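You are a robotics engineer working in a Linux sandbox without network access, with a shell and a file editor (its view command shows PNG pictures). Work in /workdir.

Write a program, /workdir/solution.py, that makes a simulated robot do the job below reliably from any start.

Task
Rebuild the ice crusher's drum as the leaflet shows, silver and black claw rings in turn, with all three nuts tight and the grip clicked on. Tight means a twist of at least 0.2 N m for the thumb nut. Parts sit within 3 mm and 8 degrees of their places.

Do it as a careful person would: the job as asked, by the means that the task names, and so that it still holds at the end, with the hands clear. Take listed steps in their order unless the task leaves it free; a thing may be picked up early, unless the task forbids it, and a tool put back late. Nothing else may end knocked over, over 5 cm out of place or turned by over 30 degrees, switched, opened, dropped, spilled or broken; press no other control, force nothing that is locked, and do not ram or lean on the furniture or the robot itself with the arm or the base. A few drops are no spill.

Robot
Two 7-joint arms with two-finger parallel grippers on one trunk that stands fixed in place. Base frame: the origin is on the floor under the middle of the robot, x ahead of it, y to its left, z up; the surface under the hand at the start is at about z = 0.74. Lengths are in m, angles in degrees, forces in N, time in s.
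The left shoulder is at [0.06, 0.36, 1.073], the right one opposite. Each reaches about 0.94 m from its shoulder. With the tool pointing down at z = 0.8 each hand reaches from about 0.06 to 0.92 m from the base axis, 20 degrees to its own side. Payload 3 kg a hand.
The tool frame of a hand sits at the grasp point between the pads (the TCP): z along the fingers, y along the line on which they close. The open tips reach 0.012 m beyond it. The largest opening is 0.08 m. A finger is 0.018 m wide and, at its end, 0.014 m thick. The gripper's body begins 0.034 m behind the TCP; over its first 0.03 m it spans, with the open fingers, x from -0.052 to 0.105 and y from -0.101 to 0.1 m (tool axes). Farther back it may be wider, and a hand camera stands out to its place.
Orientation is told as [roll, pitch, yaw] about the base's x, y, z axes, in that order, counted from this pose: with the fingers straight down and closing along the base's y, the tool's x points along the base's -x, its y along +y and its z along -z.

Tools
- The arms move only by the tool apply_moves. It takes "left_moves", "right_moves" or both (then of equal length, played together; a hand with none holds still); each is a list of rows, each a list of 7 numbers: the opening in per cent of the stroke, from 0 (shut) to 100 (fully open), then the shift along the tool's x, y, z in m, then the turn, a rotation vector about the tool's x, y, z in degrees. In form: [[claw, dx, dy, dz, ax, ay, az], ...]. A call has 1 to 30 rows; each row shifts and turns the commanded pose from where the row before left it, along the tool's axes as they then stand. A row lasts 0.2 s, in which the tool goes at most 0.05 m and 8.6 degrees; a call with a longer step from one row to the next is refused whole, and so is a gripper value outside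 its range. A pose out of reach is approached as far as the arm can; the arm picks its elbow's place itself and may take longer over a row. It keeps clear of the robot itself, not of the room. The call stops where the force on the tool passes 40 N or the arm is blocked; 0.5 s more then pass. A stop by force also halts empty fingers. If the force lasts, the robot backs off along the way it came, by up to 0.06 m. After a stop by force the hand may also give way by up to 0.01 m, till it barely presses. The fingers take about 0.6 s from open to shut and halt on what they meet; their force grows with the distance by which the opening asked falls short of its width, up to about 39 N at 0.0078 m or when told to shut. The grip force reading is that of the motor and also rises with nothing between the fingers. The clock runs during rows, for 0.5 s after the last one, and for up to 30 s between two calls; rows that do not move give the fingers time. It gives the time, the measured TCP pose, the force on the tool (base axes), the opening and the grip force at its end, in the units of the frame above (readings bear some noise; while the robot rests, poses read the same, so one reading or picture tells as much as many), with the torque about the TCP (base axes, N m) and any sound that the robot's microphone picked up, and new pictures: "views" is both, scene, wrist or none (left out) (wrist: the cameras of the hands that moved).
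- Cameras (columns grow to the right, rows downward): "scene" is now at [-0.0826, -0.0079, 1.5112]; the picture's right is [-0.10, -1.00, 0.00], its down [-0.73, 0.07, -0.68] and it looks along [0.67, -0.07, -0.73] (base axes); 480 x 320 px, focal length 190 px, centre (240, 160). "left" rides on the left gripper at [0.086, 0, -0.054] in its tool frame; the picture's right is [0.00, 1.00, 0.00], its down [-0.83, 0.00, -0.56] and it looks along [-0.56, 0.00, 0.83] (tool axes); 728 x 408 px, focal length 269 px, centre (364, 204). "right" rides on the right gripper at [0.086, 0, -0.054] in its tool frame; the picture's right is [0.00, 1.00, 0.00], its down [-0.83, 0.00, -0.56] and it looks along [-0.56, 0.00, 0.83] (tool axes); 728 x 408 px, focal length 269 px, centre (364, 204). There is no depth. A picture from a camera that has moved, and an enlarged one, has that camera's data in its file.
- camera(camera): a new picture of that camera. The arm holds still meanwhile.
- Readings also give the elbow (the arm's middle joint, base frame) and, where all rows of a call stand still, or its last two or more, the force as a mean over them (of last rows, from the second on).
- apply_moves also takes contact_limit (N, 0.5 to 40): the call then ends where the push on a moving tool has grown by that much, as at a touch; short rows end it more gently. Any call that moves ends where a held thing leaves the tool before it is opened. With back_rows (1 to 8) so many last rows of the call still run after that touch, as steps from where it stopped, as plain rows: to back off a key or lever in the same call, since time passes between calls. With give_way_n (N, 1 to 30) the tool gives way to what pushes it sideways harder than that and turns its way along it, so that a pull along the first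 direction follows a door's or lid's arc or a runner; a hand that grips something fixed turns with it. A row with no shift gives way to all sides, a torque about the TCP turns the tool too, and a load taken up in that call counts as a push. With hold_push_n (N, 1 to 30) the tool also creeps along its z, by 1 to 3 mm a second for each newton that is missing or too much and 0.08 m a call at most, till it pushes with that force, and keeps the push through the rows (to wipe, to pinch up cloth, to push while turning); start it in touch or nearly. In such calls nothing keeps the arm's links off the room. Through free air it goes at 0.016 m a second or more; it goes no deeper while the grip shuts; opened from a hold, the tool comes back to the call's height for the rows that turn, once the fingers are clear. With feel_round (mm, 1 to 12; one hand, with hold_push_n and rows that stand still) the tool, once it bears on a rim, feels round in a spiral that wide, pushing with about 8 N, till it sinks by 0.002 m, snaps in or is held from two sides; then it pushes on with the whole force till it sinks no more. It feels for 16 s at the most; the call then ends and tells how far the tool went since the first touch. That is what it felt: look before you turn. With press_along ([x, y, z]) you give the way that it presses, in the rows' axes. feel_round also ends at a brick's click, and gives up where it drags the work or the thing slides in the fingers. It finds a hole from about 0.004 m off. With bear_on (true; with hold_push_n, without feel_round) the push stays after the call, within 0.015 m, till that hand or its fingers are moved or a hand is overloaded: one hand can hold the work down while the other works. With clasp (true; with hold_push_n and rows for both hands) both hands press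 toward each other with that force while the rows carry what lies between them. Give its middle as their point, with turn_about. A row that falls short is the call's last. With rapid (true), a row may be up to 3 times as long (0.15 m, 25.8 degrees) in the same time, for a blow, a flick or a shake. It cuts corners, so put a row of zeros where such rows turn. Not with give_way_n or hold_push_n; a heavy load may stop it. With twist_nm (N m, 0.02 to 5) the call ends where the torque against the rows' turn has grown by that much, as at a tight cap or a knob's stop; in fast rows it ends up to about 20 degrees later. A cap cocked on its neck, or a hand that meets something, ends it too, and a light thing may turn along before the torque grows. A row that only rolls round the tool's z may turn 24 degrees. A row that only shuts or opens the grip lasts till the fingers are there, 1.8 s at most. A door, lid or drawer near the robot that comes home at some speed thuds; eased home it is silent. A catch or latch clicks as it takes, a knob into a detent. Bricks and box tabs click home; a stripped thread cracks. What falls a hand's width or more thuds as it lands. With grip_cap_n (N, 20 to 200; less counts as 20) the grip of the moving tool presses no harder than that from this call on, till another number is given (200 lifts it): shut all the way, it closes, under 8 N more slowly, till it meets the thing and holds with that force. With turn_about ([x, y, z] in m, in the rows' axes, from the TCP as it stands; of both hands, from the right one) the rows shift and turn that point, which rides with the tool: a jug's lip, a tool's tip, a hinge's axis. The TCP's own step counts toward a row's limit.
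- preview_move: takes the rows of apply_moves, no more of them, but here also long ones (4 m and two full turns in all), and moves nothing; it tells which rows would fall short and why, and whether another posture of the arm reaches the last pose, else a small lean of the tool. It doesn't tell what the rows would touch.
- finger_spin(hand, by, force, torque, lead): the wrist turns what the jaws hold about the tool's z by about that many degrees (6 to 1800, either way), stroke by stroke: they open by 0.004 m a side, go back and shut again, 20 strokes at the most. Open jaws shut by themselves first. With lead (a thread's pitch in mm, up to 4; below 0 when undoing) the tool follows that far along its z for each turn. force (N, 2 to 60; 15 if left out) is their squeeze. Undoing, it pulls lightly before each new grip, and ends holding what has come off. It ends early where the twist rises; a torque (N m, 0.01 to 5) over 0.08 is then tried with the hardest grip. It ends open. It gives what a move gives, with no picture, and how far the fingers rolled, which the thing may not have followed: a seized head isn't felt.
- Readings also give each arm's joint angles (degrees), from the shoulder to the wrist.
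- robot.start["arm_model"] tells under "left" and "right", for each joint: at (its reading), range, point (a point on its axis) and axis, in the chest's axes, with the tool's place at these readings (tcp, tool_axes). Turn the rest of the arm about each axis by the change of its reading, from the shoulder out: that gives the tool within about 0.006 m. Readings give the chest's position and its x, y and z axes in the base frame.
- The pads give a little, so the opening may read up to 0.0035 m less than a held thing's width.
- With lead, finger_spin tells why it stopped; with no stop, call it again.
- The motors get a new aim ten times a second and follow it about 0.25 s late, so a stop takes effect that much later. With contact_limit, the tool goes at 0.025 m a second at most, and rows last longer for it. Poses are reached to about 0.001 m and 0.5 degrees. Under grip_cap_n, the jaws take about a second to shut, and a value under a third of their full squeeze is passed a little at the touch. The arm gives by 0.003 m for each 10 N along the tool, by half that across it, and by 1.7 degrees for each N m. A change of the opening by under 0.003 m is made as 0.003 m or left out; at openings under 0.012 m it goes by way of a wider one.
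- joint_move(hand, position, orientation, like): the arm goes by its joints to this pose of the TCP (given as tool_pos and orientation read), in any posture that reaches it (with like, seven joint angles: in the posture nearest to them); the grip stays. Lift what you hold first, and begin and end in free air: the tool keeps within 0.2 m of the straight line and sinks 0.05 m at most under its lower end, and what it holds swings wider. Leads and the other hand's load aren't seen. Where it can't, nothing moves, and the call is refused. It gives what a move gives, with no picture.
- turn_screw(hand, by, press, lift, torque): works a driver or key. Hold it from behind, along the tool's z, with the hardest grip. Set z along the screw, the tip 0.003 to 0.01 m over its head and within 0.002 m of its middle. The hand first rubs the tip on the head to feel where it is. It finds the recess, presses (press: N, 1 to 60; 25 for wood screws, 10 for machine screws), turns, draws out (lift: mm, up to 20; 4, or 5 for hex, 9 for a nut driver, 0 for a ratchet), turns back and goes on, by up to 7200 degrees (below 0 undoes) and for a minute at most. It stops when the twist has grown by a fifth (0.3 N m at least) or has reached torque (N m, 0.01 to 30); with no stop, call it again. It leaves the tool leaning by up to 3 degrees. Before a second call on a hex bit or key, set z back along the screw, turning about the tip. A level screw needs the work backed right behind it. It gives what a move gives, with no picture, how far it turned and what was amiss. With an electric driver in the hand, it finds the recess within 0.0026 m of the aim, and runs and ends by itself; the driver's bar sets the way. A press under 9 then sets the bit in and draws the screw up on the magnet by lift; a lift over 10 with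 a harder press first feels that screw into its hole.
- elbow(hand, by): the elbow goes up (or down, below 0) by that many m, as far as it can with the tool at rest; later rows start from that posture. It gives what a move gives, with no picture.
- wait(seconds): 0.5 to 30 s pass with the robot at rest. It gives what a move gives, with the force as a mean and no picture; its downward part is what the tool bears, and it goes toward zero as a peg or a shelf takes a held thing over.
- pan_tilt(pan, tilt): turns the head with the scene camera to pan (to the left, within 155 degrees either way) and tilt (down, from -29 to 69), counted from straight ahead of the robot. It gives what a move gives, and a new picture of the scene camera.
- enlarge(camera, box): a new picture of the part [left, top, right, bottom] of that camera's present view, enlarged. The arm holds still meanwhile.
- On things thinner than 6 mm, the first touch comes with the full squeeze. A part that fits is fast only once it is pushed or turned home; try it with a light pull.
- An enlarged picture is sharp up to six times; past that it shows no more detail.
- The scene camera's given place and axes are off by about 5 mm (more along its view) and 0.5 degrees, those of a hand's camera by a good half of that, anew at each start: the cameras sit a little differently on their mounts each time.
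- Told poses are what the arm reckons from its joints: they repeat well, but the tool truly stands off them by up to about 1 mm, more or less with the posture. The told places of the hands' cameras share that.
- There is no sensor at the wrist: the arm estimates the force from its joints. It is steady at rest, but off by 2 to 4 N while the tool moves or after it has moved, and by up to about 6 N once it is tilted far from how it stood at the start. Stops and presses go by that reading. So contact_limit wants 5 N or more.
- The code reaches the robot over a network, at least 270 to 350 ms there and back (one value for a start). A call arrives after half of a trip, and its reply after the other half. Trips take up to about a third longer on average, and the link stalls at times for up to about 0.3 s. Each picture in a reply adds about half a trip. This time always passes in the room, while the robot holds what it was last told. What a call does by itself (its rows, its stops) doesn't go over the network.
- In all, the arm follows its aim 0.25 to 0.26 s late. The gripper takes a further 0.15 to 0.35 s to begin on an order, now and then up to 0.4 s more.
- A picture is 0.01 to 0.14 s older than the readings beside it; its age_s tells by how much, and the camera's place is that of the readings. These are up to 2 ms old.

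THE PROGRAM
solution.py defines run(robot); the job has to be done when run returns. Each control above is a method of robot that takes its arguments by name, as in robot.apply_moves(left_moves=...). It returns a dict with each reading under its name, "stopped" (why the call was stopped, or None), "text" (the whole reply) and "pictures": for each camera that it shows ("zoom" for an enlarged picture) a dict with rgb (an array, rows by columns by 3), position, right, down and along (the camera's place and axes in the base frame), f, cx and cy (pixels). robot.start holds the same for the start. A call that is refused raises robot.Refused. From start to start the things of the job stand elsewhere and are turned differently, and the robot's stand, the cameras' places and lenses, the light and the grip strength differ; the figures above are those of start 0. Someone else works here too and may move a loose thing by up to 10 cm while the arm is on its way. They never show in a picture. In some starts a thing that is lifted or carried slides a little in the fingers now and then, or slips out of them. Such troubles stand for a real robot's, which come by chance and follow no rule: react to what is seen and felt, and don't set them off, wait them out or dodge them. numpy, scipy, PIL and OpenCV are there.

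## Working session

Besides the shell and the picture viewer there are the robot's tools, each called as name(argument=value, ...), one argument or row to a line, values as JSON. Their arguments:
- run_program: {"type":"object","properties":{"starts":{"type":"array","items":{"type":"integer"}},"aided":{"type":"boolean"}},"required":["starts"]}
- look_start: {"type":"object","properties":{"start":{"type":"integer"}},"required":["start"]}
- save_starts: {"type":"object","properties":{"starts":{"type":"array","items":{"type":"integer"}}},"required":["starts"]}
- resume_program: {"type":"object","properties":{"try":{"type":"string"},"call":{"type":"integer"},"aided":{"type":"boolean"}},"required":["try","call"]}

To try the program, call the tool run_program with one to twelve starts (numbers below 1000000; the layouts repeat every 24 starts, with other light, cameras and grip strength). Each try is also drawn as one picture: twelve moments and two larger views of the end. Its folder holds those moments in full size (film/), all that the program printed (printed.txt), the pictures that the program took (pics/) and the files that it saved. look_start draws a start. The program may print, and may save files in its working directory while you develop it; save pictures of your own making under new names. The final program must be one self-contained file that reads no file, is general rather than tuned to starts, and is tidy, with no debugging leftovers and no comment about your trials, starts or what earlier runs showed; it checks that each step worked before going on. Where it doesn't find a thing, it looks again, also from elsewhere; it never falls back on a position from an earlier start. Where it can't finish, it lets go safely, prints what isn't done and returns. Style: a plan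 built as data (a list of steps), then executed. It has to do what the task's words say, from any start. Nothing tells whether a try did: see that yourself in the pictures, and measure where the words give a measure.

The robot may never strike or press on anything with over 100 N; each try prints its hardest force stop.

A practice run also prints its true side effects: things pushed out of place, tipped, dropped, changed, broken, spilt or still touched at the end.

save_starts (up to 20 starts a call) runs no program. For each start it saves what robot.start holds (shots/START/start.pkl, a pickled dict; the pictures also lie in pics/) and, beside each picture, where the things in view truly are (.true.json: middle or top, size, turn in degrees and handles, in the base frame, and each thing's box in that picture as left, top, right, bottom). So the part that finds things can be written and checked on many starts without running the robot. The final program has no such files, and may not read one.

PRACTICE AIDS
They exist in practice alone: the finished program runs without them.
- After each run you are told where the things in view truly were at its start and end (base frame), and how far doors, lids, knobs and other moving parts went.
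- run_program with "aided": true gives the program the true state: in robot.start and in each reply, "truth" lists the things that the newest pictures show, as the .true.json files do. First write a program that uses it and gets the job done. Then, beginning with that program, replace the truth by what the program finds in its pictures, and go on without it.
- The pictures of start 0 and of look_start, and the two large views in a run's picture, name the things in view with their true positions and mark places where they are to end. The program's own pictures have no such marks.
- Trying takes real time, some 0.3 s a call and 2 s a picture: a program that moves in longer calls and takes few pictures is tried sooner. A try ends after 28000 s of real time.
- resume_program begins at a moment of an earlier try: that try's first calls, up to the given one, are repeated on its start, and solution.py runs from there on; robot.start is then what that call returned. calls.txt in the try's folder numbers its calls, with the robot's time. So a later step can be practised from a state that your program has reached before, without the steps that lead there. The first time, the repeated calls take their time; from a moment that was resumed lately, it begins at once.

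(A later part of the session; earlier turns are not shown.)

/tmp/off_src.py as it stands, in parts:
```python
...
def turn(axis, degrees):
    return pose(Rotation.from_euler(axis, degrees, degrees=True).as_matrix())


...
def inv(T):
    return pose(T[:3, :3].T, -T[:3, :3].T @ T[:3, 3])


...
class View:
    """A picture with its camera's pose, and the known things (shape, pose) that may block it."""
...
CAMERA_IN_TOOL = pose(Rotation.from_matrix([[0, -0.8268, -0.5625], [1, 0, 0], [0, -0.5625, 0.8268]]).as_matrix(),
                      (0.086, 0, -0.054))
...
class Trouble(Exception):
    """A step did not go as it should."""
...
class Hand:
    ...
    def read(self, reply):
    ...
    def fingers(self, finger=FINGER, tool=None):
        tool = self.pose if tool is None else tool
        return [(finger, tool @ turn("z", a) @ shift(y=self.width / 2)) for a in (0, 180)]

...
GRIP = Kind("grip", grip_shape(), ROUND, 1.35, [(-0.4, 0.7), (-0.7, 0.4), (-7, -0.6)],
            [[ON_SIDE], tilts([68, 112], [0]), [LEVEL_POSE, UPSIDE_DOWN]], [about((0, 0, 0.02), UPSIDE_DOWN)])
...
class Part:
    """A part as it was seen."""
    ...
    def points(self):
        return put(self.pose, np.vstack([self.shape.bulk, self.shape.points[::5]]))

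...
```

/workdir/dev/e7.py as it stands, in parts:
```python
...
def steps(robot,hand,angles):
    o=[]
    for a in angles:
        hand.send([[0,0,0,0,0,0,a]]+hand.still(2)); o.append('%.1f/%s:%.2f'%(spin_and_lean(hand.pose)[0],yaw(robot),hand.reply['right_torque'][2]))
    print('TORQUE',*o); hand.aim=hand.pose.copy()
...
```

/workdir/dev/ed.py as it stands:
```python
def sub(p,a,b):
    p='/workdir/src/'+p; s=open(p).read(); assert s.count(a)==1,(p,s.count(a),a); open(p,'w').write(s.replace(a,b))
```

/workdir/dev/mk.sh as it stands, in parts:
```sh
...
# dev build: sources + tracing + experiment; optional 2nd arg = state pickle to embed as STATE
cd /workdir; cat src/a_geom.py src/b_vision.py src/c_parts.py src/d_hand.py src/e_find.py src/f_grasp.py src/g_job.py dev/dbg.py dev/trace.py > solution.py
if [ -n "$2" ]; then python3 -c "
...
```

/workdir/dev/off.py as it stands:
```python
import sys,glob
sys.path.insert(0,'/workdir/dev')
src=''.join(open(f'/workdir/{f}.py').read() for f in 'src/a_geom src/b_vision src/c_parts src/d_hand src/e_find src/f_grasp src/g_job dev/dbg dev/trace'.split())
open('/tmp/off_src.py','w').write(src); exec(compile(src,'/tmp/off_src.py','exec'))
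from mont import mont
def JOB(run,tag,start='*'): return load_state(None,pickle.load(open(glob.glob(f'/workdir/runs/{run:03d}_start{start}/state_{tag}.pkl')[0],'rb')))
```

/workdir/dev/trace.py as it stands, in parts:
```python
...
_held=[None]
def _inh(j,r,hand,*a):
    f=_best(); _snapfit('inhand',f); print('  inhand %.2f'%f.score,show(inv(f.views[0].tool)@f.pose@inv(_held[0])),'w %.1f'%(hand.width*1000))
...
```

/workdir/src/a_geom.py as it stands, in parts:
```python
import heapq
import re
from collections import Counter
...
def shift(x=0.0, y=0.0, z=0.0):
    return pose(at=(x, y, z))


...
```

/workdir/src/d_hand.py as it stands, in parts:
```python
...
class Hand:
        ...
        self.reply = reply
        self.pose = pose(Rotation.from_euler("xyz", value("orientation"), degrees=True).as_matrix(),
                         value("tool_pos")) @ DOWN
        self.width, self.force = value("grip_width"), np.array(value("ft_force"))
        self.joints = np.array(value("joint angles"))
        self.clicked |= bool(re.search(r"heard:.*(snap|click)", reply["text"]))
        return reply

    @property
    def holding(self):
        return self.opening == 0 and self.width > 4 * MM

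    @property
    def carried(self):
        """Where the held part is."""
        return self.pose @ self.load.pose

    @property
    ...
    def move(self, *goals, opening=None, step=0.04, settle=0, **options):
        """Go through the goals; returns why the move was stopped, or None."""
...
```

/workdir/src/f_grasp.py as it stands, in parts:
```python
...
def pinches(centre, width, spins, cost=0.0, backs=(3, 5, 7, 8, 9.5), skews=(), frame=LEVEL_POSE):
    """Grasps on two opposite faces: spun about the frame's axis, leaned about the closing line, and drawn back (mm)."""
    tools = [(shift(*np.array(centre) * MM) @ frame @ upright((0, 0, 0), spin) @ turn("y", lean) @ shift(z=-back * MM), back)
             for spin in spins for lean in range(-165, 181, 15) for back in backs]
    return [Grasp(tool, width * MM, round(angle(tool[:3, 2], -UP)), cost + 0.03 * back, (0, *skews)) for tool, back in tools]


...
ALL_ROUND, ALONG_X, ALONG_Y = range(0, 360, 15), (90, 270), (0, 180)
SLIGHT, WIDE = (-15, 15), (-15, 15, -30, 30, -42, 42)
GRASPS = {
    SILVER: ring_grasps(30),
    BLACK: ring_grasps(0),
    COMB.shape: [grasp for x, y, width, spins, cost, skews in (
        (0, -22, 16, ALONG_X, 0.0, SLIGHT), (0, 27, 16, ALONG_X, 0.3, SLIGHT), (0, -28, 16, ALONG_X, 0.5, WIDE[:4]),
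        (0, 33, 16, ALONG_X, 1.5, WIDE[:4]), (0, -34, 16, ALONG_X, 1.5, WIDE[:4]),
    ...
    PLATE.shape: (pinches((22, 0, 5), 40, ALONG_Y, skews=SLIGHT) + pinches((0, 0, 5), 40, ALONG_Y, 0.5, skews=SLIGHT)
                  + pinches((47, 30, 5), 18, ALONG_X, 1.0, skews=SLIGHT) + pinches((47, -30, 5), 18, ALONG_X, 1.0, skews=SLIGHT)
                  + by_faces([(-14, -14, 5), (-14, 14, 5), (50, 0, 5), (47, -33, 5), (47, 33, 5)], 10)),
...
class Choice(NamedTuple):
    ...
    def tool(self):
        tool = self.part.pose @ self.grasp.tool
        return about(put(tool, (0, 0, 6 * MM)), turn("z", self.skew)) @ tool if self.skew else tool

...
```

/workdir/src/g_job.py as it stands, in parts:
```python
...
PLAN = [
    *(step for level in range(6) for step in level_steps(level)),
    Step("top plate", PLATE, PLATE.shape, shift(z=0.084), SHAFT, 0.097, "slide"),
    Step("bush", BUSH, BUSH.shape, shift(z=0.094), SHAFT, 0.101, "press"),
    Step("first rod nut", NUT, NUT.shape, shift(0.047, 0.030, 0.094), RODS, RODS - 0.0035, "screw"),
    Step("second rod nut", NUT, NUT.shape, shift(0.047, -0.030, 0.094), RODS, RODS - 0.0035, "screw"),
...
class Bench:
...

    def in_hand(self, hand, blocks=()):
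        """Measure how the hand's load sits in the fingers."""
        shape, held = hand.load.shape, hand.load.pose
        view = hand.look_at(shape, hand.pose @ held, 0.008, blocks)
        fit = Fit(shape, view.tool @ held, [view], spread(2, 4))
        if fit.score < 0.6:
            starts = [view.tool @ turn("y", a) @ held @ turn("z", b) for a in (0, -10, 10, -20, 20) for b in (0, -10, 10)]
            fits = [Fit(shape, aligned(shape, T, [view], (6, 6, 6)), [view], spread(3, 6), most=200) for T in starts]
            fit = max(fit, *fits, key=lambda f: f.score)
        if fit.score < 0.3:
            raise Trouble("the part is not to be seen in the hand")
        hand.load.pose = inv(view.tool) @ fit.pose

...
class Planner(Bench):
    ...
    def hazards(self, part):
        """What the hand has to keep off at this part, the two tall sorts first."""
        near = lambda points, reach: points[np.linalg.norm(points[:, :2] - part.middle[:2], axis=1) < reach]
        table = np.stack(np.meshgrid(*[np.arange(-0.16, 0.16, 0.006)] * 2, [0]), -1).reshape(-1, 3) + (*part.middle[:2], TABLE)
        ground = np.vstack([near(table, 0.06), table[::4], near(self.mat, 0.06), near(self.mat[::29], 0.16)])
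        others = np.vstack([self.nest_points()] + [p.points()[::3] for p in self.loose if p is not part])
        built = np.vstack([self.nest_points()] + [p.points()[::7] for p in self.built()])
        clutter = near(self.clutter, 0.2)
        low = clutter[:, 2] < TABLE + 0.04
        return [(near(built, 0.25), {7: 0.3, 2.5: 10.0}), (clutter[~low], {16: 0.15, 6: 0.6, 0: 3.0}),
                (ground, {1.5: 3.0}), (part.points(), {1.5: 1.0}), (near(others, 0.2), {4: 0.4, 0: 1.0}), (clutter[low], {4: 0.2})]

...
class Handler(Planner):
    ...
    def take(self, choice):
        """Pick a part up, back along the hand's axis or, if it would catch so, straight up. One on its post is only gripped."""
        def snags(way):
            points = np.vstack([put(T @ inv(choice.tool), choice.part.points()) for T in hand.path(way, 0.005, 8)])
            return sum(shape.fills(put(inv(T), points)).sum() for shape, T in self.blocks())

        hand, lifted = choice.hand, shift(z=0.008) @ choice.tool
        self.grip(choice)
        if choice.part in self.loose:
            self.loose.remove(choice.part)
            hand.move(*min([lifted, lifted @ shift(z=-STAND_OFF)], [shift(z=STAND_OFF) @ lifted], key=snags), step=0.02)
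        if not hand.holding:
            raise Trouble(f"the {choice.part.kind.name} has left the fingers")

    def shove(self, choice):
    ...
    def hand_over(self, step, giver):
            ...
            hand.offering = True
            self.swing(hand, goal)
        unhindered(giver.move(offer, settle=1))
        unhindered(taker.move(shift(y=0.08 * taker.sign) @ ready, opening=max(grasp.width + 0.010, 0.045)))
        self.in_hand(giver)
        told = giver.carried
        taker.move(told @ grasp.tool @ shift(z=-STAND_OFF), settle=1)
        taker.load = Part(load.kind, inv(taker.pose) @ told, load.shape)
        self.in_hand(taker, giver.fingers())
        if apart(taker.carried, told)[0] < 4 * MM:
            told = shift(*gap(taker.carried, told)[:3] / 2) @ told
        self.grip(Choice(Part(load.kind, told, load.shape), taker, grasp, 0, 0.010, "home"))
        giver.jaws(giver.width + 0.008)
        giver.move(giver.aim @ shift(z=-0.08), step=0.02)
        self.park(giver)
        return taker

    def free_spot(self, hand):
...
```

```bash
cd /workdir/dev; cat > e.py <<'E'
from ed import sub
sub('f_grasp.py',"(0, -28, 16, ALONG_X, 0.5, WIDE[:4])","(0, -30, 16, ALONG_X, 0.5, WIDE[:4])")
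sub('f_grasp.py',"pinches((47, 30, 5), 18, ALONG_X, 1.0, skews=SLIGHT) + pinches((47, -30, 5)","pinches((47, 33, 5), 18, ALONG_X, 1.0, skews=SLIGHT) + pinches((47, -33, 5)")
sub('g_job.py',"(part.points(), {1.5: 1.0}), (near","(part.points(), {3: 0.5, 1.5: 1.0}), (near")
sub('g_job.py','''    def in_hand(self, hand, blocks=()):
        """Measure how the hand's load sits in the fingers."""''','''    def in_hand(self, hand, blocks=(), least=0.3):
        """Measure how the hand's load sits in the fingers; the fit has to reach the least score."""''')
sub('g_job.py','''            starts = [view.tool @ turn("y", a) @ held @ turn("z", b) for a in (0, -10, 10, -20, 20) for b in (0, -10, 10)]
''','''            twisted = [held @ turn("z", a) for a in (0, -10, 10)] + [turn("z", a) @ held for a in (-25, 25)]
            starts = [view.tool @ turn("y", a) @ T for a in (0, -10, 10, -20, 20) for T in twisted]
''')
sub('g_job.py','''        if fit.score < 0.3:
            raise Trouble("the part is not to be seen in the hand")''','''        if fit.score < least:
            raise Trouble("the part is not to be seen in the hand")''')
E
python3 e.py; cat > t52.py <<'E'
from off import *
import json,time
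from PIL import Image
R='/workdir/runs/030_start28/'
j=JOB(30,'18',28); hand=j.hands[0]
def pic(n):
    d=json.load(open(R+f'pics/{n:03d}_zoom.json')); d['rgb']=np.array(Image.open(R+f'pics/{n:03d}_zoom.png').convert('RGB')); return d
print(sorted(glob.glob(R+'pics/40*zoom.png')),sorted(glob.glob(R+'pics/41*zoom.png')))
print(json.load(open(R+'pics/402_zoom.json')))
g=[g for g in GRASPS[GRIP.shape] if g.lean==105 and np.allclose(np.round(g.tool[:3,3]*1000),(0,7,4))]
print(len(g))
hand.width=0.0211
for gr in g:
  for n in (402,409):
    view=View(pic(n),hand.mount); view.tool=view.told@inv(CAMERA_IN_TOOL); view.blocks=hand.fingers(tool=view.tool)
    hand.pose=view.tool; hand.load=Part(GRIP,inv(gr.tool)); hand.look_at=lambda *a:view
    t=time.time(); j.in_hand(hand); print(time.time()-t)
E
rm -f d0*_inhand.jpg; python3 t52.py; ls d0*inhand.jpg
```

```text
['/workdir/runs/030_start28/pics/402_zoom.png', '/workdir/runs/030_start28/pics/408_zoom.png', '/workdir/runs/030_start28/pics/409_zoom.png'] ['/workdir/runs/030_start28/pics/416_zoom.png', '/workdir/runs/030_start28/pics/419_zoom.png']
{'position': [0.3956, -0.0294, 0.8662], 'right': [-0.2485, 0.9633, -0.1013], 'down': [0.7602, 0.2588, 0.5959], 'along': [0.6003, 0.0711, -0.7966], 'f': 423.6, 'cx': 310.4, 'cy': 89.8, 'age_s': 0.032}
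2
  inhand 0.22 [ 1.74  5.57  2.41 10.6  10.01  3.  ] w 21.1
d001_inhand.jpgTraceback (most recent call last):
  File "/workdir/dev/t52.py", line 17, in <module>
    t=time.time(); j.in_hand(hand); print(time.time()-t)
                   ~~~~~~~~~^^^^^^
  File "/tmp/off_src.py", line 2106, in g
    try: r=f(self,*a,**k)
           ~^^^^^^^^^^^^^
  File "/tmp/off_src.py", line 2122, in _ih2
    def _ih2(j,hand,*a): _held[0]=hand.load.pose; return _ih(j,hand,*a)
                                                         ~~~^^^^^^^^^^^
  File "/tmp/off_src.py", line 1433, in in_hand
    raise Trouble("the part is not to be seen in the hand")
off.Trouble: the part is not to be seen in the hand
```

```bash
cd /workdir/runs/030_start28; for f in pics/3[6-9]*zoom.json pics/40*zoom.json; do echo $f $(cat $f | tr -d '\n ' | cut -c1-200); done
```

```text
pics/372_zoom.json {"position":[0.66,-0.1206,1.0117],"right":[-0.4585,0.8887,0.0048],"down":[0.7395,0.3784,0.5567],"along":[0.4929,0.2588,-0.8307],"f":1025.5,"cx":339.2,"cy":278.4,"age_s":0.026}
pics/375_zoom.json {"position":[0.5171,-0.2712,0.8796],"right":[-0.8655,0.5009,0.006],"down":[0.4172,0.7141,0.5621],"along":[0.2772,0.489,-0.827],"f":767.8,"cx":362.6,"cy":198.3,"age_s":0.023}
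pics/381_zoom.json {"position":[0.6316,-0.1549,1.006],"right":[-0.8655,0.5009,0.0011],"down":[0.4148,0.7155,0.5622],"along":[0.2808,0.4871,-0.827],"f":654.8,"cx":365.2,"cy":-23.7,"age_s":0.031}
pics/382_zoom.json {"position":[0.6316,-0.1549,1.0059],"right":[-0.8655,0.5009,0.0011],"down":[0.4148,0.7155,0.5621],"along":[0.2807,0.487,-0.8271],"f":504.6,"cx":414.7,"cy":141.1,"age_s":0.033}
pics/399_zoom.json {"position":[0.589,-0.0896,1.0092],"right":[-0.1068,0.9943,0.0006],"down":[0.8141,0.087,0.5742],"along":[0.5709,0.0618,-0.8187],"f":1186.6,"cx":335.3,"cy":296.7,"age_s":0.049}
pics/402_zoom.json {"position":[0.3956,-0.0294,0.8662],"right":[-0.2485,0.9633,-0.1013],"down":[0.7602,0.2588,0.5959],"along":[0.6003,0.0711,-0.7966],"f":423.6,"cx":310.4,"cy":89.8,"age_s":0.032}
pics/408_zoom.json {"position":[0.6701,-0.0919,1.0253],"right":[-0.8674,0.4976,0.0035],"down":[0.471,0.8187,0.3284],"along":[0.1605,0.2864,-0.9446],"f":589.9,"cx":262.0,"cy":-39.5,"age_s":0.051}
pics/409_zoom.json {"position":[0.6701,-0.0918,1.0254],"right":[-0.8674,0.4977,0.0034],"down":[0.4711,0.8187,0.3285],"along":[0.1607,0.2865,-0.9445],"f":421.0,"cx":400.8,"cy":210.3,"age_s":0.048}
```

```bash
cd /workdir/runs/030_start28; for f in pics/4[1-9]*zoom.json; do echo $f $(cat $f | tr -d '\n ' | cut -c1-200); done
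```

```text
pics/416_zoom.json {"position":[0.6744,-0.0971,1.0359],"right":[-0.897,0.4422,-0.0001],"down":[0.4177,0.8472,0.3283],"along":[0.1453,0.2944,-0.9446],"f":530.1,"cx":307.8,"cy":45.3,"age_s":0.053}
pics/419_zoom.json {"position":[0.5589,-0.2241,0.8788],"right":[-0.967,0.2546,0.0078],"down":[0.2145,0.7975,0.5639],"along":[0.1374,0.547,-0.8258],"f":831.3,"cx":371.7,"cy":188.5,"age_s":0.038}
pics/425_zoom.json {"position":[0.6813,-0.1165,1.0046],"right":[-0.9646,0.2638,0.0035],"down":[0.2198,0.7961,0.5637],"along":[0.1459,0.5446,-0.8259],"f":698.9,"cx":377.0,"cy":-52.0,"age_s":0.024}
pics/426_zoom.json {"position":[0.6813,-0.1165,1.0045],"right":[-0.9646,0.2637,0.0037],"down":[0.2198,0.7961,0.5637],"along":[0.1457,0.5446,-0.826],"f":428.6,"cx":415.8,"cy":270.9,"age_s":0.046}
pics/442_zoom.json {"position":[0.6198,-0.0377,1.0334],"right":[-0.0386,0.9993,0.0053],"down":[0.825,0.0289,0.5644],"along":[0.5639,0.0262,-0.8255],"f":1192.7,"cx":339.6,"cy":257.2,"age_s":0.048}
pics/447_zoom.json {"position":[0.816,0.1585,0.86],"right":[0.8741,-0.4857,0.0007],"down":[-0.3241,-0.582,0.7458],"along":[-0.3618,-0.6522,-0.6661],"f":770.8,"cx":338.2,"cy":163.9,"age_s":0.052}
pics/450_zoom.json {"position":[0.8178,0.1614,0.8573],"right":[0.8741,-0.4858,0.0017],"down":[-0.3176,-0.5689,0.7586],"along":[-0.3676,-0.6637,-0.6515],"f":770.8,"cx":332.5,"cy":163.9,"age_s":0.045}
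pics/456_zoom.json {"position":[0.819,0.1631,0.9833],"right":[0.8744,-0.4853,-0.0048],"down":[-0.3115,-0.5688,0.7613],"along":[-0.3722,-0.6641,-0.6484],"f":795.9,"cx":384.7,"cy":-117.1,"age_s":0.037}
pics/464_zoom.json {"position":[0.5055,0.1221,1.0211],"right":[0.5303,0.0312,-0.8472],"down":[0.8279,-0.2345,0.5096],"along":[-0.1827,-0.9716,-0.1502],"f":696.7,"cx":357.5,"cy":-120.5,"age_s":0.023}
pics/466_zoom.json {"position":[0.5663,-0.1375,1.0483],"right":[-0.5786,-0.059,0.8134],"down":[0.7811,0.2469,0.5735],"along":[-0.2346,0.9673,-0.0968],"f":899.4,"cx":345.6,"cy":197.3,"age_s":0.035}
pics/478_zoom.json {"position":[0.6823,-0.0352,1.0286],"right":[-0.9642,0.2653,0.0022],"down":[0.221,0.7988,0.5595],"along":[0.1467,0.5398,-0.8289],"f":557.0,"cx":336.0,"cy":18.6,"age_s":0.027}
pics/482_zoom.json {"position":[0.6194,0.0458,1.0181],"right":[-0.0044,1.0,0.0019],"down":[0.8301,0.0025,0.5575],"along":[0.5575,0.0041,-0.8301],"f":615.7,"cx":831.0,"cy":233.8,"age_s":0.038}
pics/483_zoom.json {"position":[0.6193,0.0458,1.0181],"right":[-0.0044,1.0,0.0019],"down":[0.83,0.0026,0.5577],"along":[0.5577,0.0041,-0.83],"f":795.1,"cx":637.5,"cy":183.3,"age_s":0.036}
pics/484_zoom.json {"position":[0.6193,0.0458,1.0181],"right":[-0.0044,1.0,0.0019],"down":[0.83,0.0025,0.5577],"along":[0.5577,0.0041,-0.83],"f":877.8,"cx":388.5,"cy":111.0,"age_s":0.046}
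pics/485_zoom.json {"position":[0.6193,0.0458,1.0181],"right":[-0.0044,1.0,0.0019],"down":[0.83,0.0025,0.5577],"along":[0.5576,0.0041,-0.83],"f":653.1,"cx":384.6,"cy":82.6,"age_s":0.037}
pics/487_zoom.json {"position":[0.6623,-0.028,1.021],"right":[-0.8646,0.5025,-0.0013],"down":[0.4163,0.7179,0.558],"along":[0.2813,0.4818,-0.8298],"f":504.6,"cx":679.2,"cy":382.8,"age_s":0.03}
pics/488_zoom.json {"position":[0.6623,-0.028,1.0209],"right":[-0.8644,0.5028,-0.0012],"down":[0.4167,0.7177,0.558],"along":[0.2814,0.4818,-0.8298],"f":421.9,"cx":478.5,"cy":320.1,"age_s":0.032}
pics/489_zoom.json {"position":[0.6623,-0.028,1.0209],"right":[-0.8644,0.5028,-0.0012],"down":[0.4166,0.7177,0.558],"along":[0.2815,0.4818,-0.8298],"f":799.1,"cx":401.1,"cy":146.1,"age_s":0.052}
pics/490_zoom.json {"position":[0.6623,-0.028,1.0209],"right":[-0.8644,0.5028,-0.0012],"down":[0.4166,0.7177,0.558],"along":[0.2814,0.4818,-0.8298],"f":617.6,"cx":399.6,"cy":113.3,"age_s":0.044}
pics/492_zoom.json {"position":[0.6625,0.1205,1.0184],"right":[0.8649,0.5019,0.003],"down":[0.4145,-0.7176,0.5597],"along":[0.2831,-0.4829,-0.8287],"f":631.6,"cx":526.0,"cy":31.4,"age_s":0.032}
pics/493_zoom.json {"position":[0.6625,0.1206,1.0184],"right":[0.8649,0.502,0.003],"down":[0.4146,-0.7175,0.5597],"along":[0.2831,-0.4829,-0.8287],"f":602.4,"cx":425.6,"cy":116.6,"age_s":0.041}
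pics/494_zoom.json {"position":[0.6625,0.1205,1.0184],"right":[0.8649,0.502,0.003],"down":[0.4146,-0.7175,0.5597],"along":[0.2831,-0.4829,-0.8287],"f":776.9,"cx":366.9,"cy":136.1,"age_s":0.051}
pics/495_zoom.json {"position":[0.6625,0.1205,1.0184],"right":[0.8649,0.5019,0.003],"down":[0.4146,-0.7175,0.5597],"along":[0.2831,-0.4829,-0.8287],"f":598.7,"cx":365.1,"cy":104.9,"age_s":0.033}
```

```bash
cd /workdir/dev; sed -i 's/for n in (402,409)/for n in (456,464)/; /^print(sorted/d; /^print(json/d' t52.py; sed -i 's/t=time.time(); j.in_hand(hand); print(time.time()-t)/t=time.time()\n    with suppress(Trouble): j.in_hand(hand)\n    print(time.time()-t)/' t52.py; rm -f d0*_inhand.jpg; python3 t52.py; python3 -c "
import cv2,numpy as np,glob
ims=[cv2.resize(cv2.imread(f),(640,359)) for f in sorted(glob.glob('d00*inhand.jpg'))]
cv2.imwrite('/tmp/m.png',np.vstack([np.hstack(ims[:2]),np.hstack(ims[2:])]))"
```

```text
2
  inhand 0.52 [  1.06   4.68   5.59   7.5  -22.04   0.83] w 21.1
0.5845839977264404
  inhand 0.48 [ -3.7    0.39  -1.02  -7.97 -16.01  27.56] w 21.1
0.5163061618804932
  inhand 0.89 [ -5.55   0.99   1.22  11.02  -8.96 -17.4 ] w 21.1
0.6065843105316162
  inhand 0.84 [ -6.04   0.51   1.34   6.94  -8.94 -16.1 ] w 21.1
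0.6177105903625488
```

View /tmp/m.png

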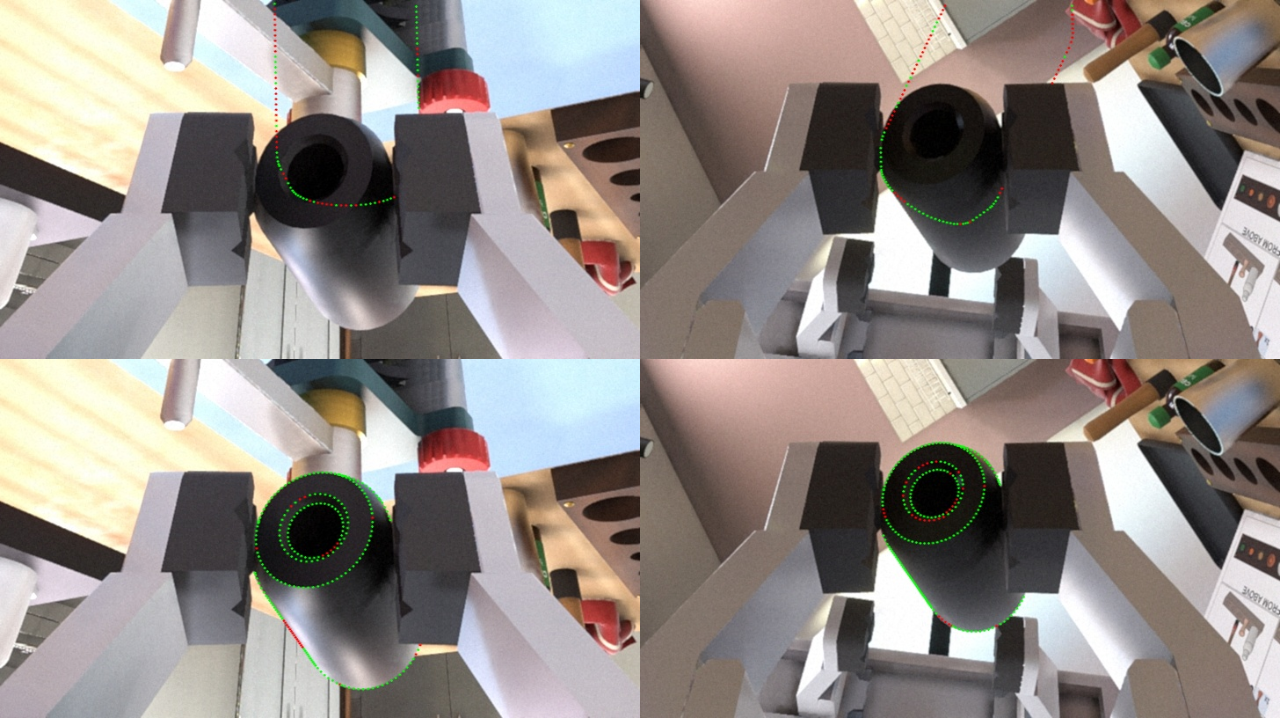

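```bash
cd /workdir; python3 - <<'E'
import glob,re
for f in sorted(glob.glob('runs/02[0-9]_*/printed.txt')+glob.glob('runs/03*/printed.txt')):
    L=open(f).read().split('\n'); cur=None
    out=[]
    for i,l in enumerate(L):
        m=re.match(r'\d+s (.*?): (\w+) (\w+) at',l)
        if m: cur=[m.group(1),m.group(3),[]]; out.append(cur)
        m=re.match(r'  inhand (\S+)',l)
        if m and cur: cur[2].append(float(m.group(1)))
    print(f[5:17],[(o[0],o[2][:4]) for o in out if o[1]=='over' and o[2] and (o[0]!='grip' or min(o[2][:3])<0.75)])
E
```

```text
020_start0/p []
020_start1/p []
020_start2/p []
020_start3/p []
020_start5/p []
020_start6/p []
020_start7/p []
020_start8/p []
021_start5/p []
022_start5/p []
023_start0/p []
023_start2/p []
023_start5/p []
023_start7/p []
024_start10/ []
024_start11/ []
024_start9/p []
025_start1/p []
025_start3/p []
025_start5/p [('grip', [0.77, 0.79, 0.73, 0.76])]
025_start6/p []
025_start8/p []
026_start1/p []
026_start2/p [('grip', [0.58, 0.65, 0.72, 0.71])]
026_start3/p [('comb 6', [0.51, 0.56, 0.79, 0.84])]
026_start5/p []
026_start8/p []
026_start9/p []
027_start1/p []
027_start10/ []
027_start2/p []
027_start3/p []
027_start6/p []
027_start7/p []
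028_start2/p [('silver ring 5', [0.68, 0.67, 0.78, 0.82])]
028_start4/p [('grip', [0.57, 0.55, 0.62, 0.69])]
028_start5/p []
028_start6/p [('comb 1', [0.69, 0.57, 0.85, 0.81])]
028_start7/p []
028_start8/p [('silver ring 3', [0.69, 0.64, 0.82, 0.77]), ('grip', [0.59, 0.54, 0.6, 0.68])]
029_start0/p [('comb 6', [0.54, 0.56, 0.83, 0.81]), ('bush', [0.93, 0.95, 0.92, 0.93]), ('grip', [0.75, 0.74, 0.77, 0.75])]
029_start1/p []
029_start10/ []
029_start11/ []
029_start3/p []
029_start9/p [('grip', [0.55, 0.48, 0.61, 0.69])]
030_start26/ []
030_start28/ [('grip', [0.44, 0.5, 0.4, 0.18])]
030_start29/ []
030_start30/ [('grip', [0.83, 0.93, 0.71, 1.0])]
030_start31/ []
030_start32/ []
```

```bash
cd /workdir/dev; cat > e.py <<'E'
from ed import sub
sub('g_job.py',"self.in_hand(taker, giver.fingers())","self.in_hand(taker, giver.fingers(), 0.5)")
sub('d_hand.py','''    @property
    def carried(self):''','''    def check_hold(self):
        if not self.holding:
            raise Trouble(f"the {self.load.kind.name} has left the fingers")

    @property
    def carried(self):''')
sub('g_job.py','''        if not hand.holding:
            raise Trouble(f"the {choice.part.kind.name} has left the fingers")
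''','''        hand.check_hold()
''')
sub('g_job.py','''            if not hand.holding:
                raise Trouble(f"the {hand.load.kind.name} has left the fingers")
''','''            hand.check_hold()
''')
sub('g_job.py','''        giver.move(giver.aim @ shift(z=-0.08), step=0.02)
''','''        giver.move(giver.aim @ shift(z=-0.08), step=0.02)
        taker.read(giver.reply)
        taker.check_hold()
''')
sub('a_geom.py','''import heapq
''','''"""Rebuilds the ice crusher's drum.

The hands' cameras survey the table, and models of the parts are fitted to the edges in the pictures.
PLAN lists the steps. For each, a grasp is chosen, the part is measured in the fingers, threaded on its post
and slid, pressed or screwed home, and then it is looked for on its seat. A step that fails is tried again.
"""
import heapq
''')
E
python3 e.py; cat > final.sh <<'E'
#!/bin/bash
cd /workdir; cat src/{a_geom,b_vision,c_parts,d_hand,e_find,f_grasp,g_job,h_run}.py > solution.py; python3 -c "import solution"; python3 dev/unused.py; wc -l solution.py; md5sum solution.py
E
chmod +x final.sh; cat > unused.py <<'E'
import ast,re,collections
s=open('/workdir/solution.py').read(); t=ast.parse(s)
defs=set()
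for n in ast.walk(t):
    if isinstance(n,(ast.FunctionDef,ast.ClassDef)): defs.add(n.name)
    if isinstance(n,(ast.Import,ast.ImportFrom)): defs|={(a.asname or a.name) for a in n.names}
    if isinstance(n,ast.Name) and isinstance(n.ctx,ast.Store): defs.add(n.id)
    if isinstance(n,ast.Attribute) and isinstance(n.ctx,ast.Store): defs.add(n.attr)
    if isinstance(n,ast.arg): defs.add(n.arg)
c=collections.Counter(re.findall(r'[A-Za-z_]\w*',s))
print('once:',[d for d in defs if c[d]<2])
for f in ast.walk(t):
    if isinstance(f,ast.FunctionDef):
        st={n.id for n in ast.walk(f) if isinstance(n,ast.Name) and isinstance(n.ctx,ast.Store)}|{a.arg for a in f.args.args}
        ld={n.id for n in ast.walk(f) if isinstance(n,ast.Name) and isinstance(n.ctx,ast.Load)}
        if st-ld-{'_','self'}: print(f.name,st-ld-{'_','self'})
print('longest',sorted(map(len,s.split('\n')))[-8:], sum(len(l)>130 for l in s.split('\n')), sum(len(l)>120 for l in s.split('\n')))
E
./final.sh; sed -i 's/def _inh(j,r,hand,\*a):/def _inh(j,r,hand,*a,**k):/' trace.py
```

```text
once: []
slide {'part', 'seat'}
longest [134, 136, 136, 137, 139, 139, 141, 144] 16 77
2088 solution.py
dd79d652553ea2b29ce204bd77044ba2  solution.py
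```

run_program(
  starts=[12,13,14,15,16,17],
)

```text
start 12: the program ran to its end; ended at 2947 s after 1631 calls; force stops 1, the hardest at 44 N; side effects: none; picture: runs/031_start12/film.png
truly, at the start (base frame, m): silver claw ring middle [0.588, 0.376, 0.759], turned 44.0 degrees; comb piece middle [0.57, -0.162, 0.759], turned 78.0 degrees; black claw ring middle [0.713, 0.287, 0.759], turned 112.0 degrees; comb piece middle [0.614, -0.231, 0.759], turned -94.0 degrees; silver claw ring middle [0.861, 0.363, 0.759], turned -124.0 degrees; comb piece middle [0.651, -0.053, 0.759], turned -135.0 degrees; black claw ring middle [0.592, 0.248, 0.759], turned -159.0 degrees; comb piece middle [0.718, -0.231, 0.759], turned -88.0 degrees; silver claw ring middle [0.82, 0.255, 0.759], turned -22.0 degrees; comb piece middle [0.822, -0.159, 0.759], turned -86.0 degrees; black claw ring middle [0.71, 0.407, 0.759], turned -79.0 degrees; comb piece middle [0.82, -0.273, 0.759], turned 34.0 degrees; top plate middle [0.813, -0.065, 0.757], turned 96.0 degrees; brass bush middle [0.504, -0.031, 0.751], turned -123.0 degrees; crank arm middle [0.538, 0.126, 0.75], turned 86.0 degrees; thumb nut middle [0.559, -0.01, 0.753], turned -90.0 degrees
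truly, at the end (base frame, m): silver claw ring middle [0.758, 0.064, 0.801], turned -91.0 degrees; comb piece middle [0.758, 0.028, 0.801], turned -90.0 degrees; black claw ring middle [0.758, 0.064, 0.815], turned 91.0 degrees; comb piece middle [0.759, 0.029, 0.815], turned -90.0 degrees; silver claw ring middle [0.758, 0.064, 0.829], turned -150.0 degrees; comb piece middle [0.758, 0.028, 0.787], turned -89.0 degrees; black claw ring middle [0.758, 0.064, 0.787], turned -91.0 degrees; comb piece middle [0.759, 0.028, 0.843], turned -90.0 degrees; silver claw ring middle [0.758, 0.064, 0.773], turned -90.0 degrees; comb piece middle [0.758, 0.028, 0.773], turned -90.0 degrees; black claw ring middle [0.758, 0.064, 0.843], turned 148.0 degrees; comb piece middle [0.758, 0.028, 0.829], turned -90.0 degrees; top plate middle [0.759, 0.046, 0.855], turned -90.0 degrees; brass bush middle [0.758, 0.064, 0.862], turned -137.0 degrees; crank arm middle [0.538, 0.126, 0.75], turned 86.0 degrees; thumb nut middle [0.559, -0.01, 0.753], turned -90.0 degrees
comb 1: the comb has left the fingers
black ring 2: the hand was stopped on its way: stopped in row 11 (left hand): the held thing left the tool; the commanded pose is now the measured one
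comb 6: it is not on its seat
first rod nut: the nut does not come into a fit hold
first rod nut: the nut does not come into a fit hold
first rod nut: the nut does not come into a fit hold
first rod nut: the nut does not come into a fit hold
first rod nut: the nut does not come into a fit hold
first rod nut: the nut does not come into a fit hold
first rod nut: the nut does not come into a fit hold
first rod nut: the nut does not come into a fit hold
Stopped: first rod nut failed 8 times. Not done: first rod nut, second rod nut, crank, thumb nut, grip.

start 13: the program ran to its end; ended at 2008 s after 778 calls; force stops 2, the hardest at 43 N; side effects: none; picture: runs/031_start13/film.png
truly, at the start (base frame, m): silver claw ring middle [0.514, 0.304, 0.756], turned 44.0 degrees; comb piece middle [0.446, -0.271, 0.747], turned 6.0 degrees; black claw ring middle [0.668, 0.155, 0.759], turned -73.0 degrees; comb piece middle [0.547, -0.381, 0.757], turned 18.0 degrees; silver claw ring middle [0.816, 0.279, 0.759], turned 145.0 degrees; comb piece middle [0.59, -0.177, 0.759], turned -54.0 degrees; black claw ring middle [0.566, 0.155, 0.759], turned -39.0 degrees; comb piece middle [0.483, -0.139, 0.747], turned 173.0 degrees; silver claw ring middle [0.775, 0.093, 0.759], turned 68.0 degrees; comb piece middle [0.66, -0.28, 0.759], turned 7.0 degrees; black claw ring middle [0.686, 0.272, 0.759], turned -169.0 degrees; comb piece middle [0.774, -0.331, 0.759], turned -93.0 degrees; top plate middle [0.763, -0.178, 0.757], turned -90.0 degrees; brass bush middle [0.627, -0.104, 0.763], turned 179.0 degrees; crank arm middle [0.567, 0.007, 0.767], turned -34.0 degrees; thumb nut middle [0.619, -0.359, 0.758], turned 31.0 degrees
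truly, at the end (base frame, m): silver claw ring middle [0.709, -0.035, 0.801], turned -91.0 degrees; comb piece middle [0.708, -0.071, 0.787], turned -91.0 degrees; black claw ring middle [0.708, -0.036, 0.815], turned -91.0 degrees; comb piece middle [0.708, -0.071, 0.843], turned -91.0 degrees; silver claw ring middle [0.708, -0.035, 0.829], turned 89.0 degrees; comb piece middle [0.708, -0.071, 0.773], turned -91.0 degrees; black claw ring middle [0.708, -0.035, 0.787], turned -28.0 degrees; comb piece middle [0.708, -0.071, 0.829], turned -91.0 degrees; silver claw ring middle [0.708, -0.035, 0.773], turned 30.0 degrees; comb piece middle [0.708, -0.071, 0.815], turned -91.0 degrees; black claw ring middle [0.708, -0.035, 0.843], turned 150.0 degrees; comb piece middle [0.708, -0.071, 0.801], turned -90.0 degrees; top plate middle [0.708, -0.053, 0.855], turned -91.0 degrees; brass bush middle [0.709, -0.035, 0.862], turned -137.0 degrees; crank arm middle [0.709, 0.004, 0.888], turned -91.0 degrees; thumb nut middle [0.708, -0.035, 0.897], turned -142.0 degrees
silver ring 1: the ring has left the fingers
silver ring 3: the ring has left the fingers
black ring 6: the hand was stopped on its way: stopped in row 14 (left hand): the held thing left the tool; the commanded pose is now the measured one
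comb 6: the hand was stopped on its way: stopped in row 10 (right hand): the held thing left the tool; the commanded pose is now the measured one
The drum is rebuilt.

start 14: the program ran to its end; ended at 1823 s after 743 calls; force stops 1, the hardest at 45 N; side effects: none; picture: runs/031_start14/film.png
truly, at the start (base frame, m): silver claw ring middle [0.55, 0.227, 0.759], turned -4.0 degrees; comb piece middle [0.562, -0.259, 0.759], turned -87.0 degrees; black claw ring middle [0.668, 0.155, 0.759], turned -73.0 degrees; comb piece middle [0.559, -0.38, 0.759], turned 88.0 degrees; silver claw ring middle [0.822, 0.259, 0.758], turned -87.0 degrees; comb piece middle [0.661, -0.258, 0.759], turned 123.0 degrees; black claw ring middle [0.565, 0.105, 0.759], turned -173.0 degrees; comb piece middle [0.465, -0.237, 0.747], turned -29.0 degrees; silver claw ring middle [0.77, 0.155, 0.759], turned -22.0 degrees; comb piece middle [0.552, -0.166, 0.759], turned -7.0 degrees; black claw ring middle [0.674, 0.283, 0.759], turned 119.0 degrees; comb piece middle [0.774, -0.331, 0.759], turned -93.0 degrees; top plate middle [0.763, -0.179, 0.757], turned -90.0 degrees; brass bush middle [0.487, -0.331, 0.751], turned 19.0 degrees; crank arm middle [0.505, 0.013, 0.765], turned -7.0 degrees; thumb nut middle [0.68, -0.161, 0.758], turned -89.0 degrees
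truly, at the end (base frame, m): silver claw ring middle [0.708, -0.036, 0.8], turned -31.0 degrees; comb piece middle [0.707, -0.071, 0.786], turned -90.0 degrees; black claw ring middle [0.707, -0.035, 0.786], turned -91.0 degrees; comb piece middle [0.707, -0.071, 0.814], turned -90.0 degrees; silver claw ring middle [0.707, -0.036, 0.828], turned -150.0 degrees; comb piece middle [0.707, -0.071, 0.8], turned -90.0 degrees; black claw ring middle [0.707, -0.035, 0.814], turned -151.0 degrees; comb piece middle [0.707, -0.071, 0.842], turned -91.0 degrees; silver claw ring middle [0.707, -0.035, 0.773], turned -30.0 degrees; comb piece middle [0.707, -0.071, 0.828], turned -90.0 degrees; black claw ring middle [0.708, -0.035, 0.842], turned -30.0 degrees; comb piece middle [0.707, -0.071, 0.773], turned -91.0 degrees; top plate middle [0.707, -0.053, 0.854], turned -90.0 degrees; brass bush middle [0.708, -0.035, 0.861], turned 32.0 degrees; crank arm middle [0.714, 0.003, 0.887], turned -100.0 degrees; thumb nut middle [0.737, -0.083, 0.865], turned 141.0 degrees
comb 1: the comb is not where it was seen
grip: the hand was stopped on its way: it fell short
grip: the hand was stopped on its way: it fell short
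grip: the hand was stopped on its way: it fell short
grip: the hand was stopped on its way: it fell short
grip: the hand was stopped on its way: it fell short
grip: the hand was stopped on its way: it fell short
grip: the hand was stopped on its way: it fell short
grip: the hand was stopped on its way: it fell short
Stopped: grip failed 8 times. Not done: grip.

start 15: the program ran to its end; ended at 1535 s after 546 calls; force stops 1, the hardest at 43 N; side effects: none; picture: runs/031_start15/film.png
truly, at the start (base frame, m): silver claw ring middle [0.528, 0.33, 0.759], turned -21.0 degrees; comb piece middle [0.565, -0.183, 0.759], turned 174.0 degrees; black claw ring middle [0.657, 0.221, 0.759], turned -148.0 degrees; comb piece middle [0.528, -0.32, 0.759], turned 158.0 degrees; silver claw ring middle [0.792, 0.352, 0.759], turned 73.0 degrees; comb piece middle [0.668, -0.209, 0.759], turned -92.0 degrees; black claw ring middle [0.53, 0.166, 0.759], turned -126.0 degrees; comb piece middle [0.681, -0.309, 0.759], turned 177.0 degrees; silver claw ring middle [0.781, 0.142, 0.759], turned -163.0 degrees; comb piece middle [0.466, -0.228, 0.747], turned 78.0 degrees; black claw ring middle [0.665, 0.335, 0.759], turned -114.0 degrees; comb piece middle [0.774, -0.281, 0.759], turned -93.0 degrees; top plate middle [0.746, -0.13, 0.757], turned 171.0 degrees; brass bush middle [0.663, -0.13, 0.763], turned -90.0 degrees; crank arm middle [0.571, 0.054, 0.767], turned -95.0 degrees; thumb nut middle [0.465, -0.044, 0.746], turned -40.0 degrees
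truly, at the end (base frame, m): silver claw ring middle [0.708, 0.015, 0.801], turned -150.0 degrees; comb piece middle [0.707, -0.021, 0.801], turned -90.0 degrees; black claw ring middle [0.707, 0.015, 0.787], turned -150.0 degrees; comb piece middle [0.706, -0.021, 0.843], turned -90.0 degrees; silver claw ring middle [0.708, 0.015, 0.829], turned -91.0 degrees; comb piece middle [0.707, -0.021, 0.787], turned -91.0 degrees; black claw ring middle [0.707, 0.015, 0.815], turned -90.0 degrees; comb piece middle [0.707, -0.021, 0.829], turned -91.0 degrees; silver claw ring middle [0.707, 0.014, 0.773], turned 150.0 degrees; comb piece middle [0.707, -0.021, 0.815], turned -90.0 degrees; black claw ring middle [0.707, 0.015, 0.843], turned 89.0 degrees; comb piece middle [0.707, -0.021, 0.773], turned -90.0 degrees; top plate middle [0.707, -0.003, 0.855], turned -91.0 degrees; brass bush middle [0.707, 0.015, 0.861], turned -91.0 degrees; crank arm middle [0.709, 0.054, 0.887], turned -93.0 degrees; thumb nut middle [0.737, -0.033, 0.866], turned 122.0 degrees
comb 1: the comb is not where it was seen
crank: the hand was stopped on its way: it fell short
The drum is rebuilt.

start 16: the program ran to its end; ended at 1743 s after 682 calls; force stops 1, the hardest at 43 N; side effects: none; picture: runs/031_start16/film.png
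truly, at the start (base frame, m): silver claw ring middle [0.572, 0.049, 0.759], turned -63.0 degrees; comb piece middle [0.549, -0.171, 0.755], turned 110.0 degrees; black claw ring middle [0.718, 0.155, 0.759], turned -73.0 degrees; comb piece middle [0.523, -0.312, 0.747], turned -25.0 degrees; silver claw ring middle [0.82, 0.255, 0.759], turned -56.0 degrees; comb piece middle [0.718, -0.259, 0.759], turned -92.0 degrees; black claw ring middle [0.606, 0.22, 0.759], turned 46.0 degrees; comb piece middle [0.718, -0.331, 0.759], turned -88.0 degrees; silver claw ring middle [0.82, 0.155, 0.759], turned -22.0 degrees; comb piece middle [0.822, -0.259, 0.759], turned -86.0 degrees; black claw ring middle [0.718, 0.255, 0.759], turned -5.0 degrees; comb piece middle [0.824, -0.331, 0.759], turned -93.0 degrees; top plate middle [0.785, -0.179, 0.757], turned 100.0 degrees; brass bush middle [0.648, -0.257, 0.763], turned -21.0 degrees; crank arm middle [0.67, 0.031, 0.767], turned -91.0 degrees; thumb nut middle [0.507, -0.082, 0.746], turned -29.0 degrees
truly, at the end (base frame, m): silver claw ring middle [0.757, -0.036, 0.773], turned -90.0 degrees; comb piece middle [0.756, -0.071, 0.829], turned -90.0 degrees; black claw ring middle [0.757, -0.036, 0.787], turned -90.0 degrees; comb piece middle [0.757, -0.071, 0.773], turned -91.0 degrees; silver claw ring middle [0.757, -0.036, 0.829], turned -150.0 degrees; comb piece middle [0.756, -0.072, 0.815], turned -90.0 degrees; black claw ring middle [0.757, -0.036, 0.815], turned 30.0 degrees; comb piece middle [0.756, -0.072, 0.843], turned -91.0 degrees; silver claw ring middle [0.757, -0.036, 0.801], turned -90.0 degrees; comb piece middle [0.757, -0.071, 0.801], turned -91.0 degrees; black claw ring middle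 [0.757, -0.036, 0.843], turned -30.0 degrees; comb piece middle [0.757, -0.072, 0.787], turned -91.0 degrees; top plate middle [0.756, -0.054, 0.855], turned -90.0 degrees; brass bush middle [0.757, -0.036, 0.861], turned -20.0 degrees; crank arm middle [0.758, 0.003, 0.887], turned -91.0 degrees; thumb nut middle [0.727, -0.083, 0.866], turned 124.0 degrees
making room: the base has not gone back into its nest
making room: the hand was stopped on its way: stopped in row 4 (right hand): the held thing left the tool; the commanded pose is now the measured one
black ring 2: the ring has left the fingers
black ring 6: the hand was stopped on its way: stopped in row 8 (left hand): the held thing left the tool; the commanded pose is now the measured one
The drum is rebuilt.

start 17: the program ran to its end; ended at 1440 s after 489 calls; force stops 1, the hardest at 45 N; side effects: none; picture: runs/031_start17/film.png
truly, at the start (base frame, m): silver claw ring middle [0.552, 0.22, 0.759], turned 38.0 degrees; comb piece middle [0.456, -0.22, 0.747], turned -52.0 degrees; black claw ring middle [0.668, 0.105, 0.759], turned -73.0 degrees; comb piece middle [0.466, -0.399, 0.747], turned -38.0 degrees; silver claw ring middle [0.825, 0.19, 0.756], turned 78.0 degrees; comb piece middle [0.668, -0.309, 0.759], turned -92.0 degrees; black claw ring middle [0.566, 0.105, 0.759], turned -39.0 degrees; comb piece middle [0.572, -0.243, 0.759], turned 87.0 degrees; silver claw ring middle [0.77, 0.044, 0.759], turned 79.0 degrees; comb piece middle [0.551, -0.428, 0.758], turned -11.0 degrees; black claw ring middle [0.668, 0.205, 0.759], turned -5.0 degrees; comb piece middle [0.682, -0.23, 0.759], turned 11.0 degrees; top plate middle [0.763, -0.229, 0.757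], turned -90.0 degrees; brass bush middle [0.574, -0.316, 0.763], turned -168.0 degrees; crank arm middle [0.519, -0.033, 0.767], turned -34.0 degrees; thumb nut middle [0.664, -0.366, 0.758], turned -23.0 degrees
truly, at the end (base frame, m): silver claw ring middle [0.709, -0.085, 0.773], turned 31.0 degrees; comb piece middle [0.709, -0.121, 0.773], turned -91.0 degrees; black claw ring middle [0.709, -0.085, 0.787], turned -92.0 degrees; comb piece middle [0.708, -0.121, 0.8], turned -91.0 degrees; silver claw ring middle [0.709, -0.085, 0.828], turned 30.0 degrees; comb piece middle [0.708, -0.121, 0.786], turned -91.0 degrees; black claw ring middle [0.709, -0.085, 0.814], turned -90.0 degrees; comb piece middle [0.708, -0.121, 0.814], turned -90.0 degrees; silver claw ring middle [0.709, -0.085, 0.801], turned 29.0 degrees; comb piece middle [0.709, -0.121, 0.842], turned -91.0 degrees; black claw ring middle [0.709, -0.086, 0.842], turned -151.0 degrees; comb piece middle [0.708, -0.121, 0.828], turned -90.0 degrees; top plate middle [0.709, -0.103, 0.854], turned -90.0 degrees; brass bush middle [0.709, -0.085, 0.861], turned -154.0 degrees; crank arm middle [0.712, -0.047, 0.888], turned -95.0 degrees; thumb nut middle [0.678, -0.132, 0.865], turned 174.0 degrees
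comb 2: the comb has left the fingers
The drum is rebuilt.
```

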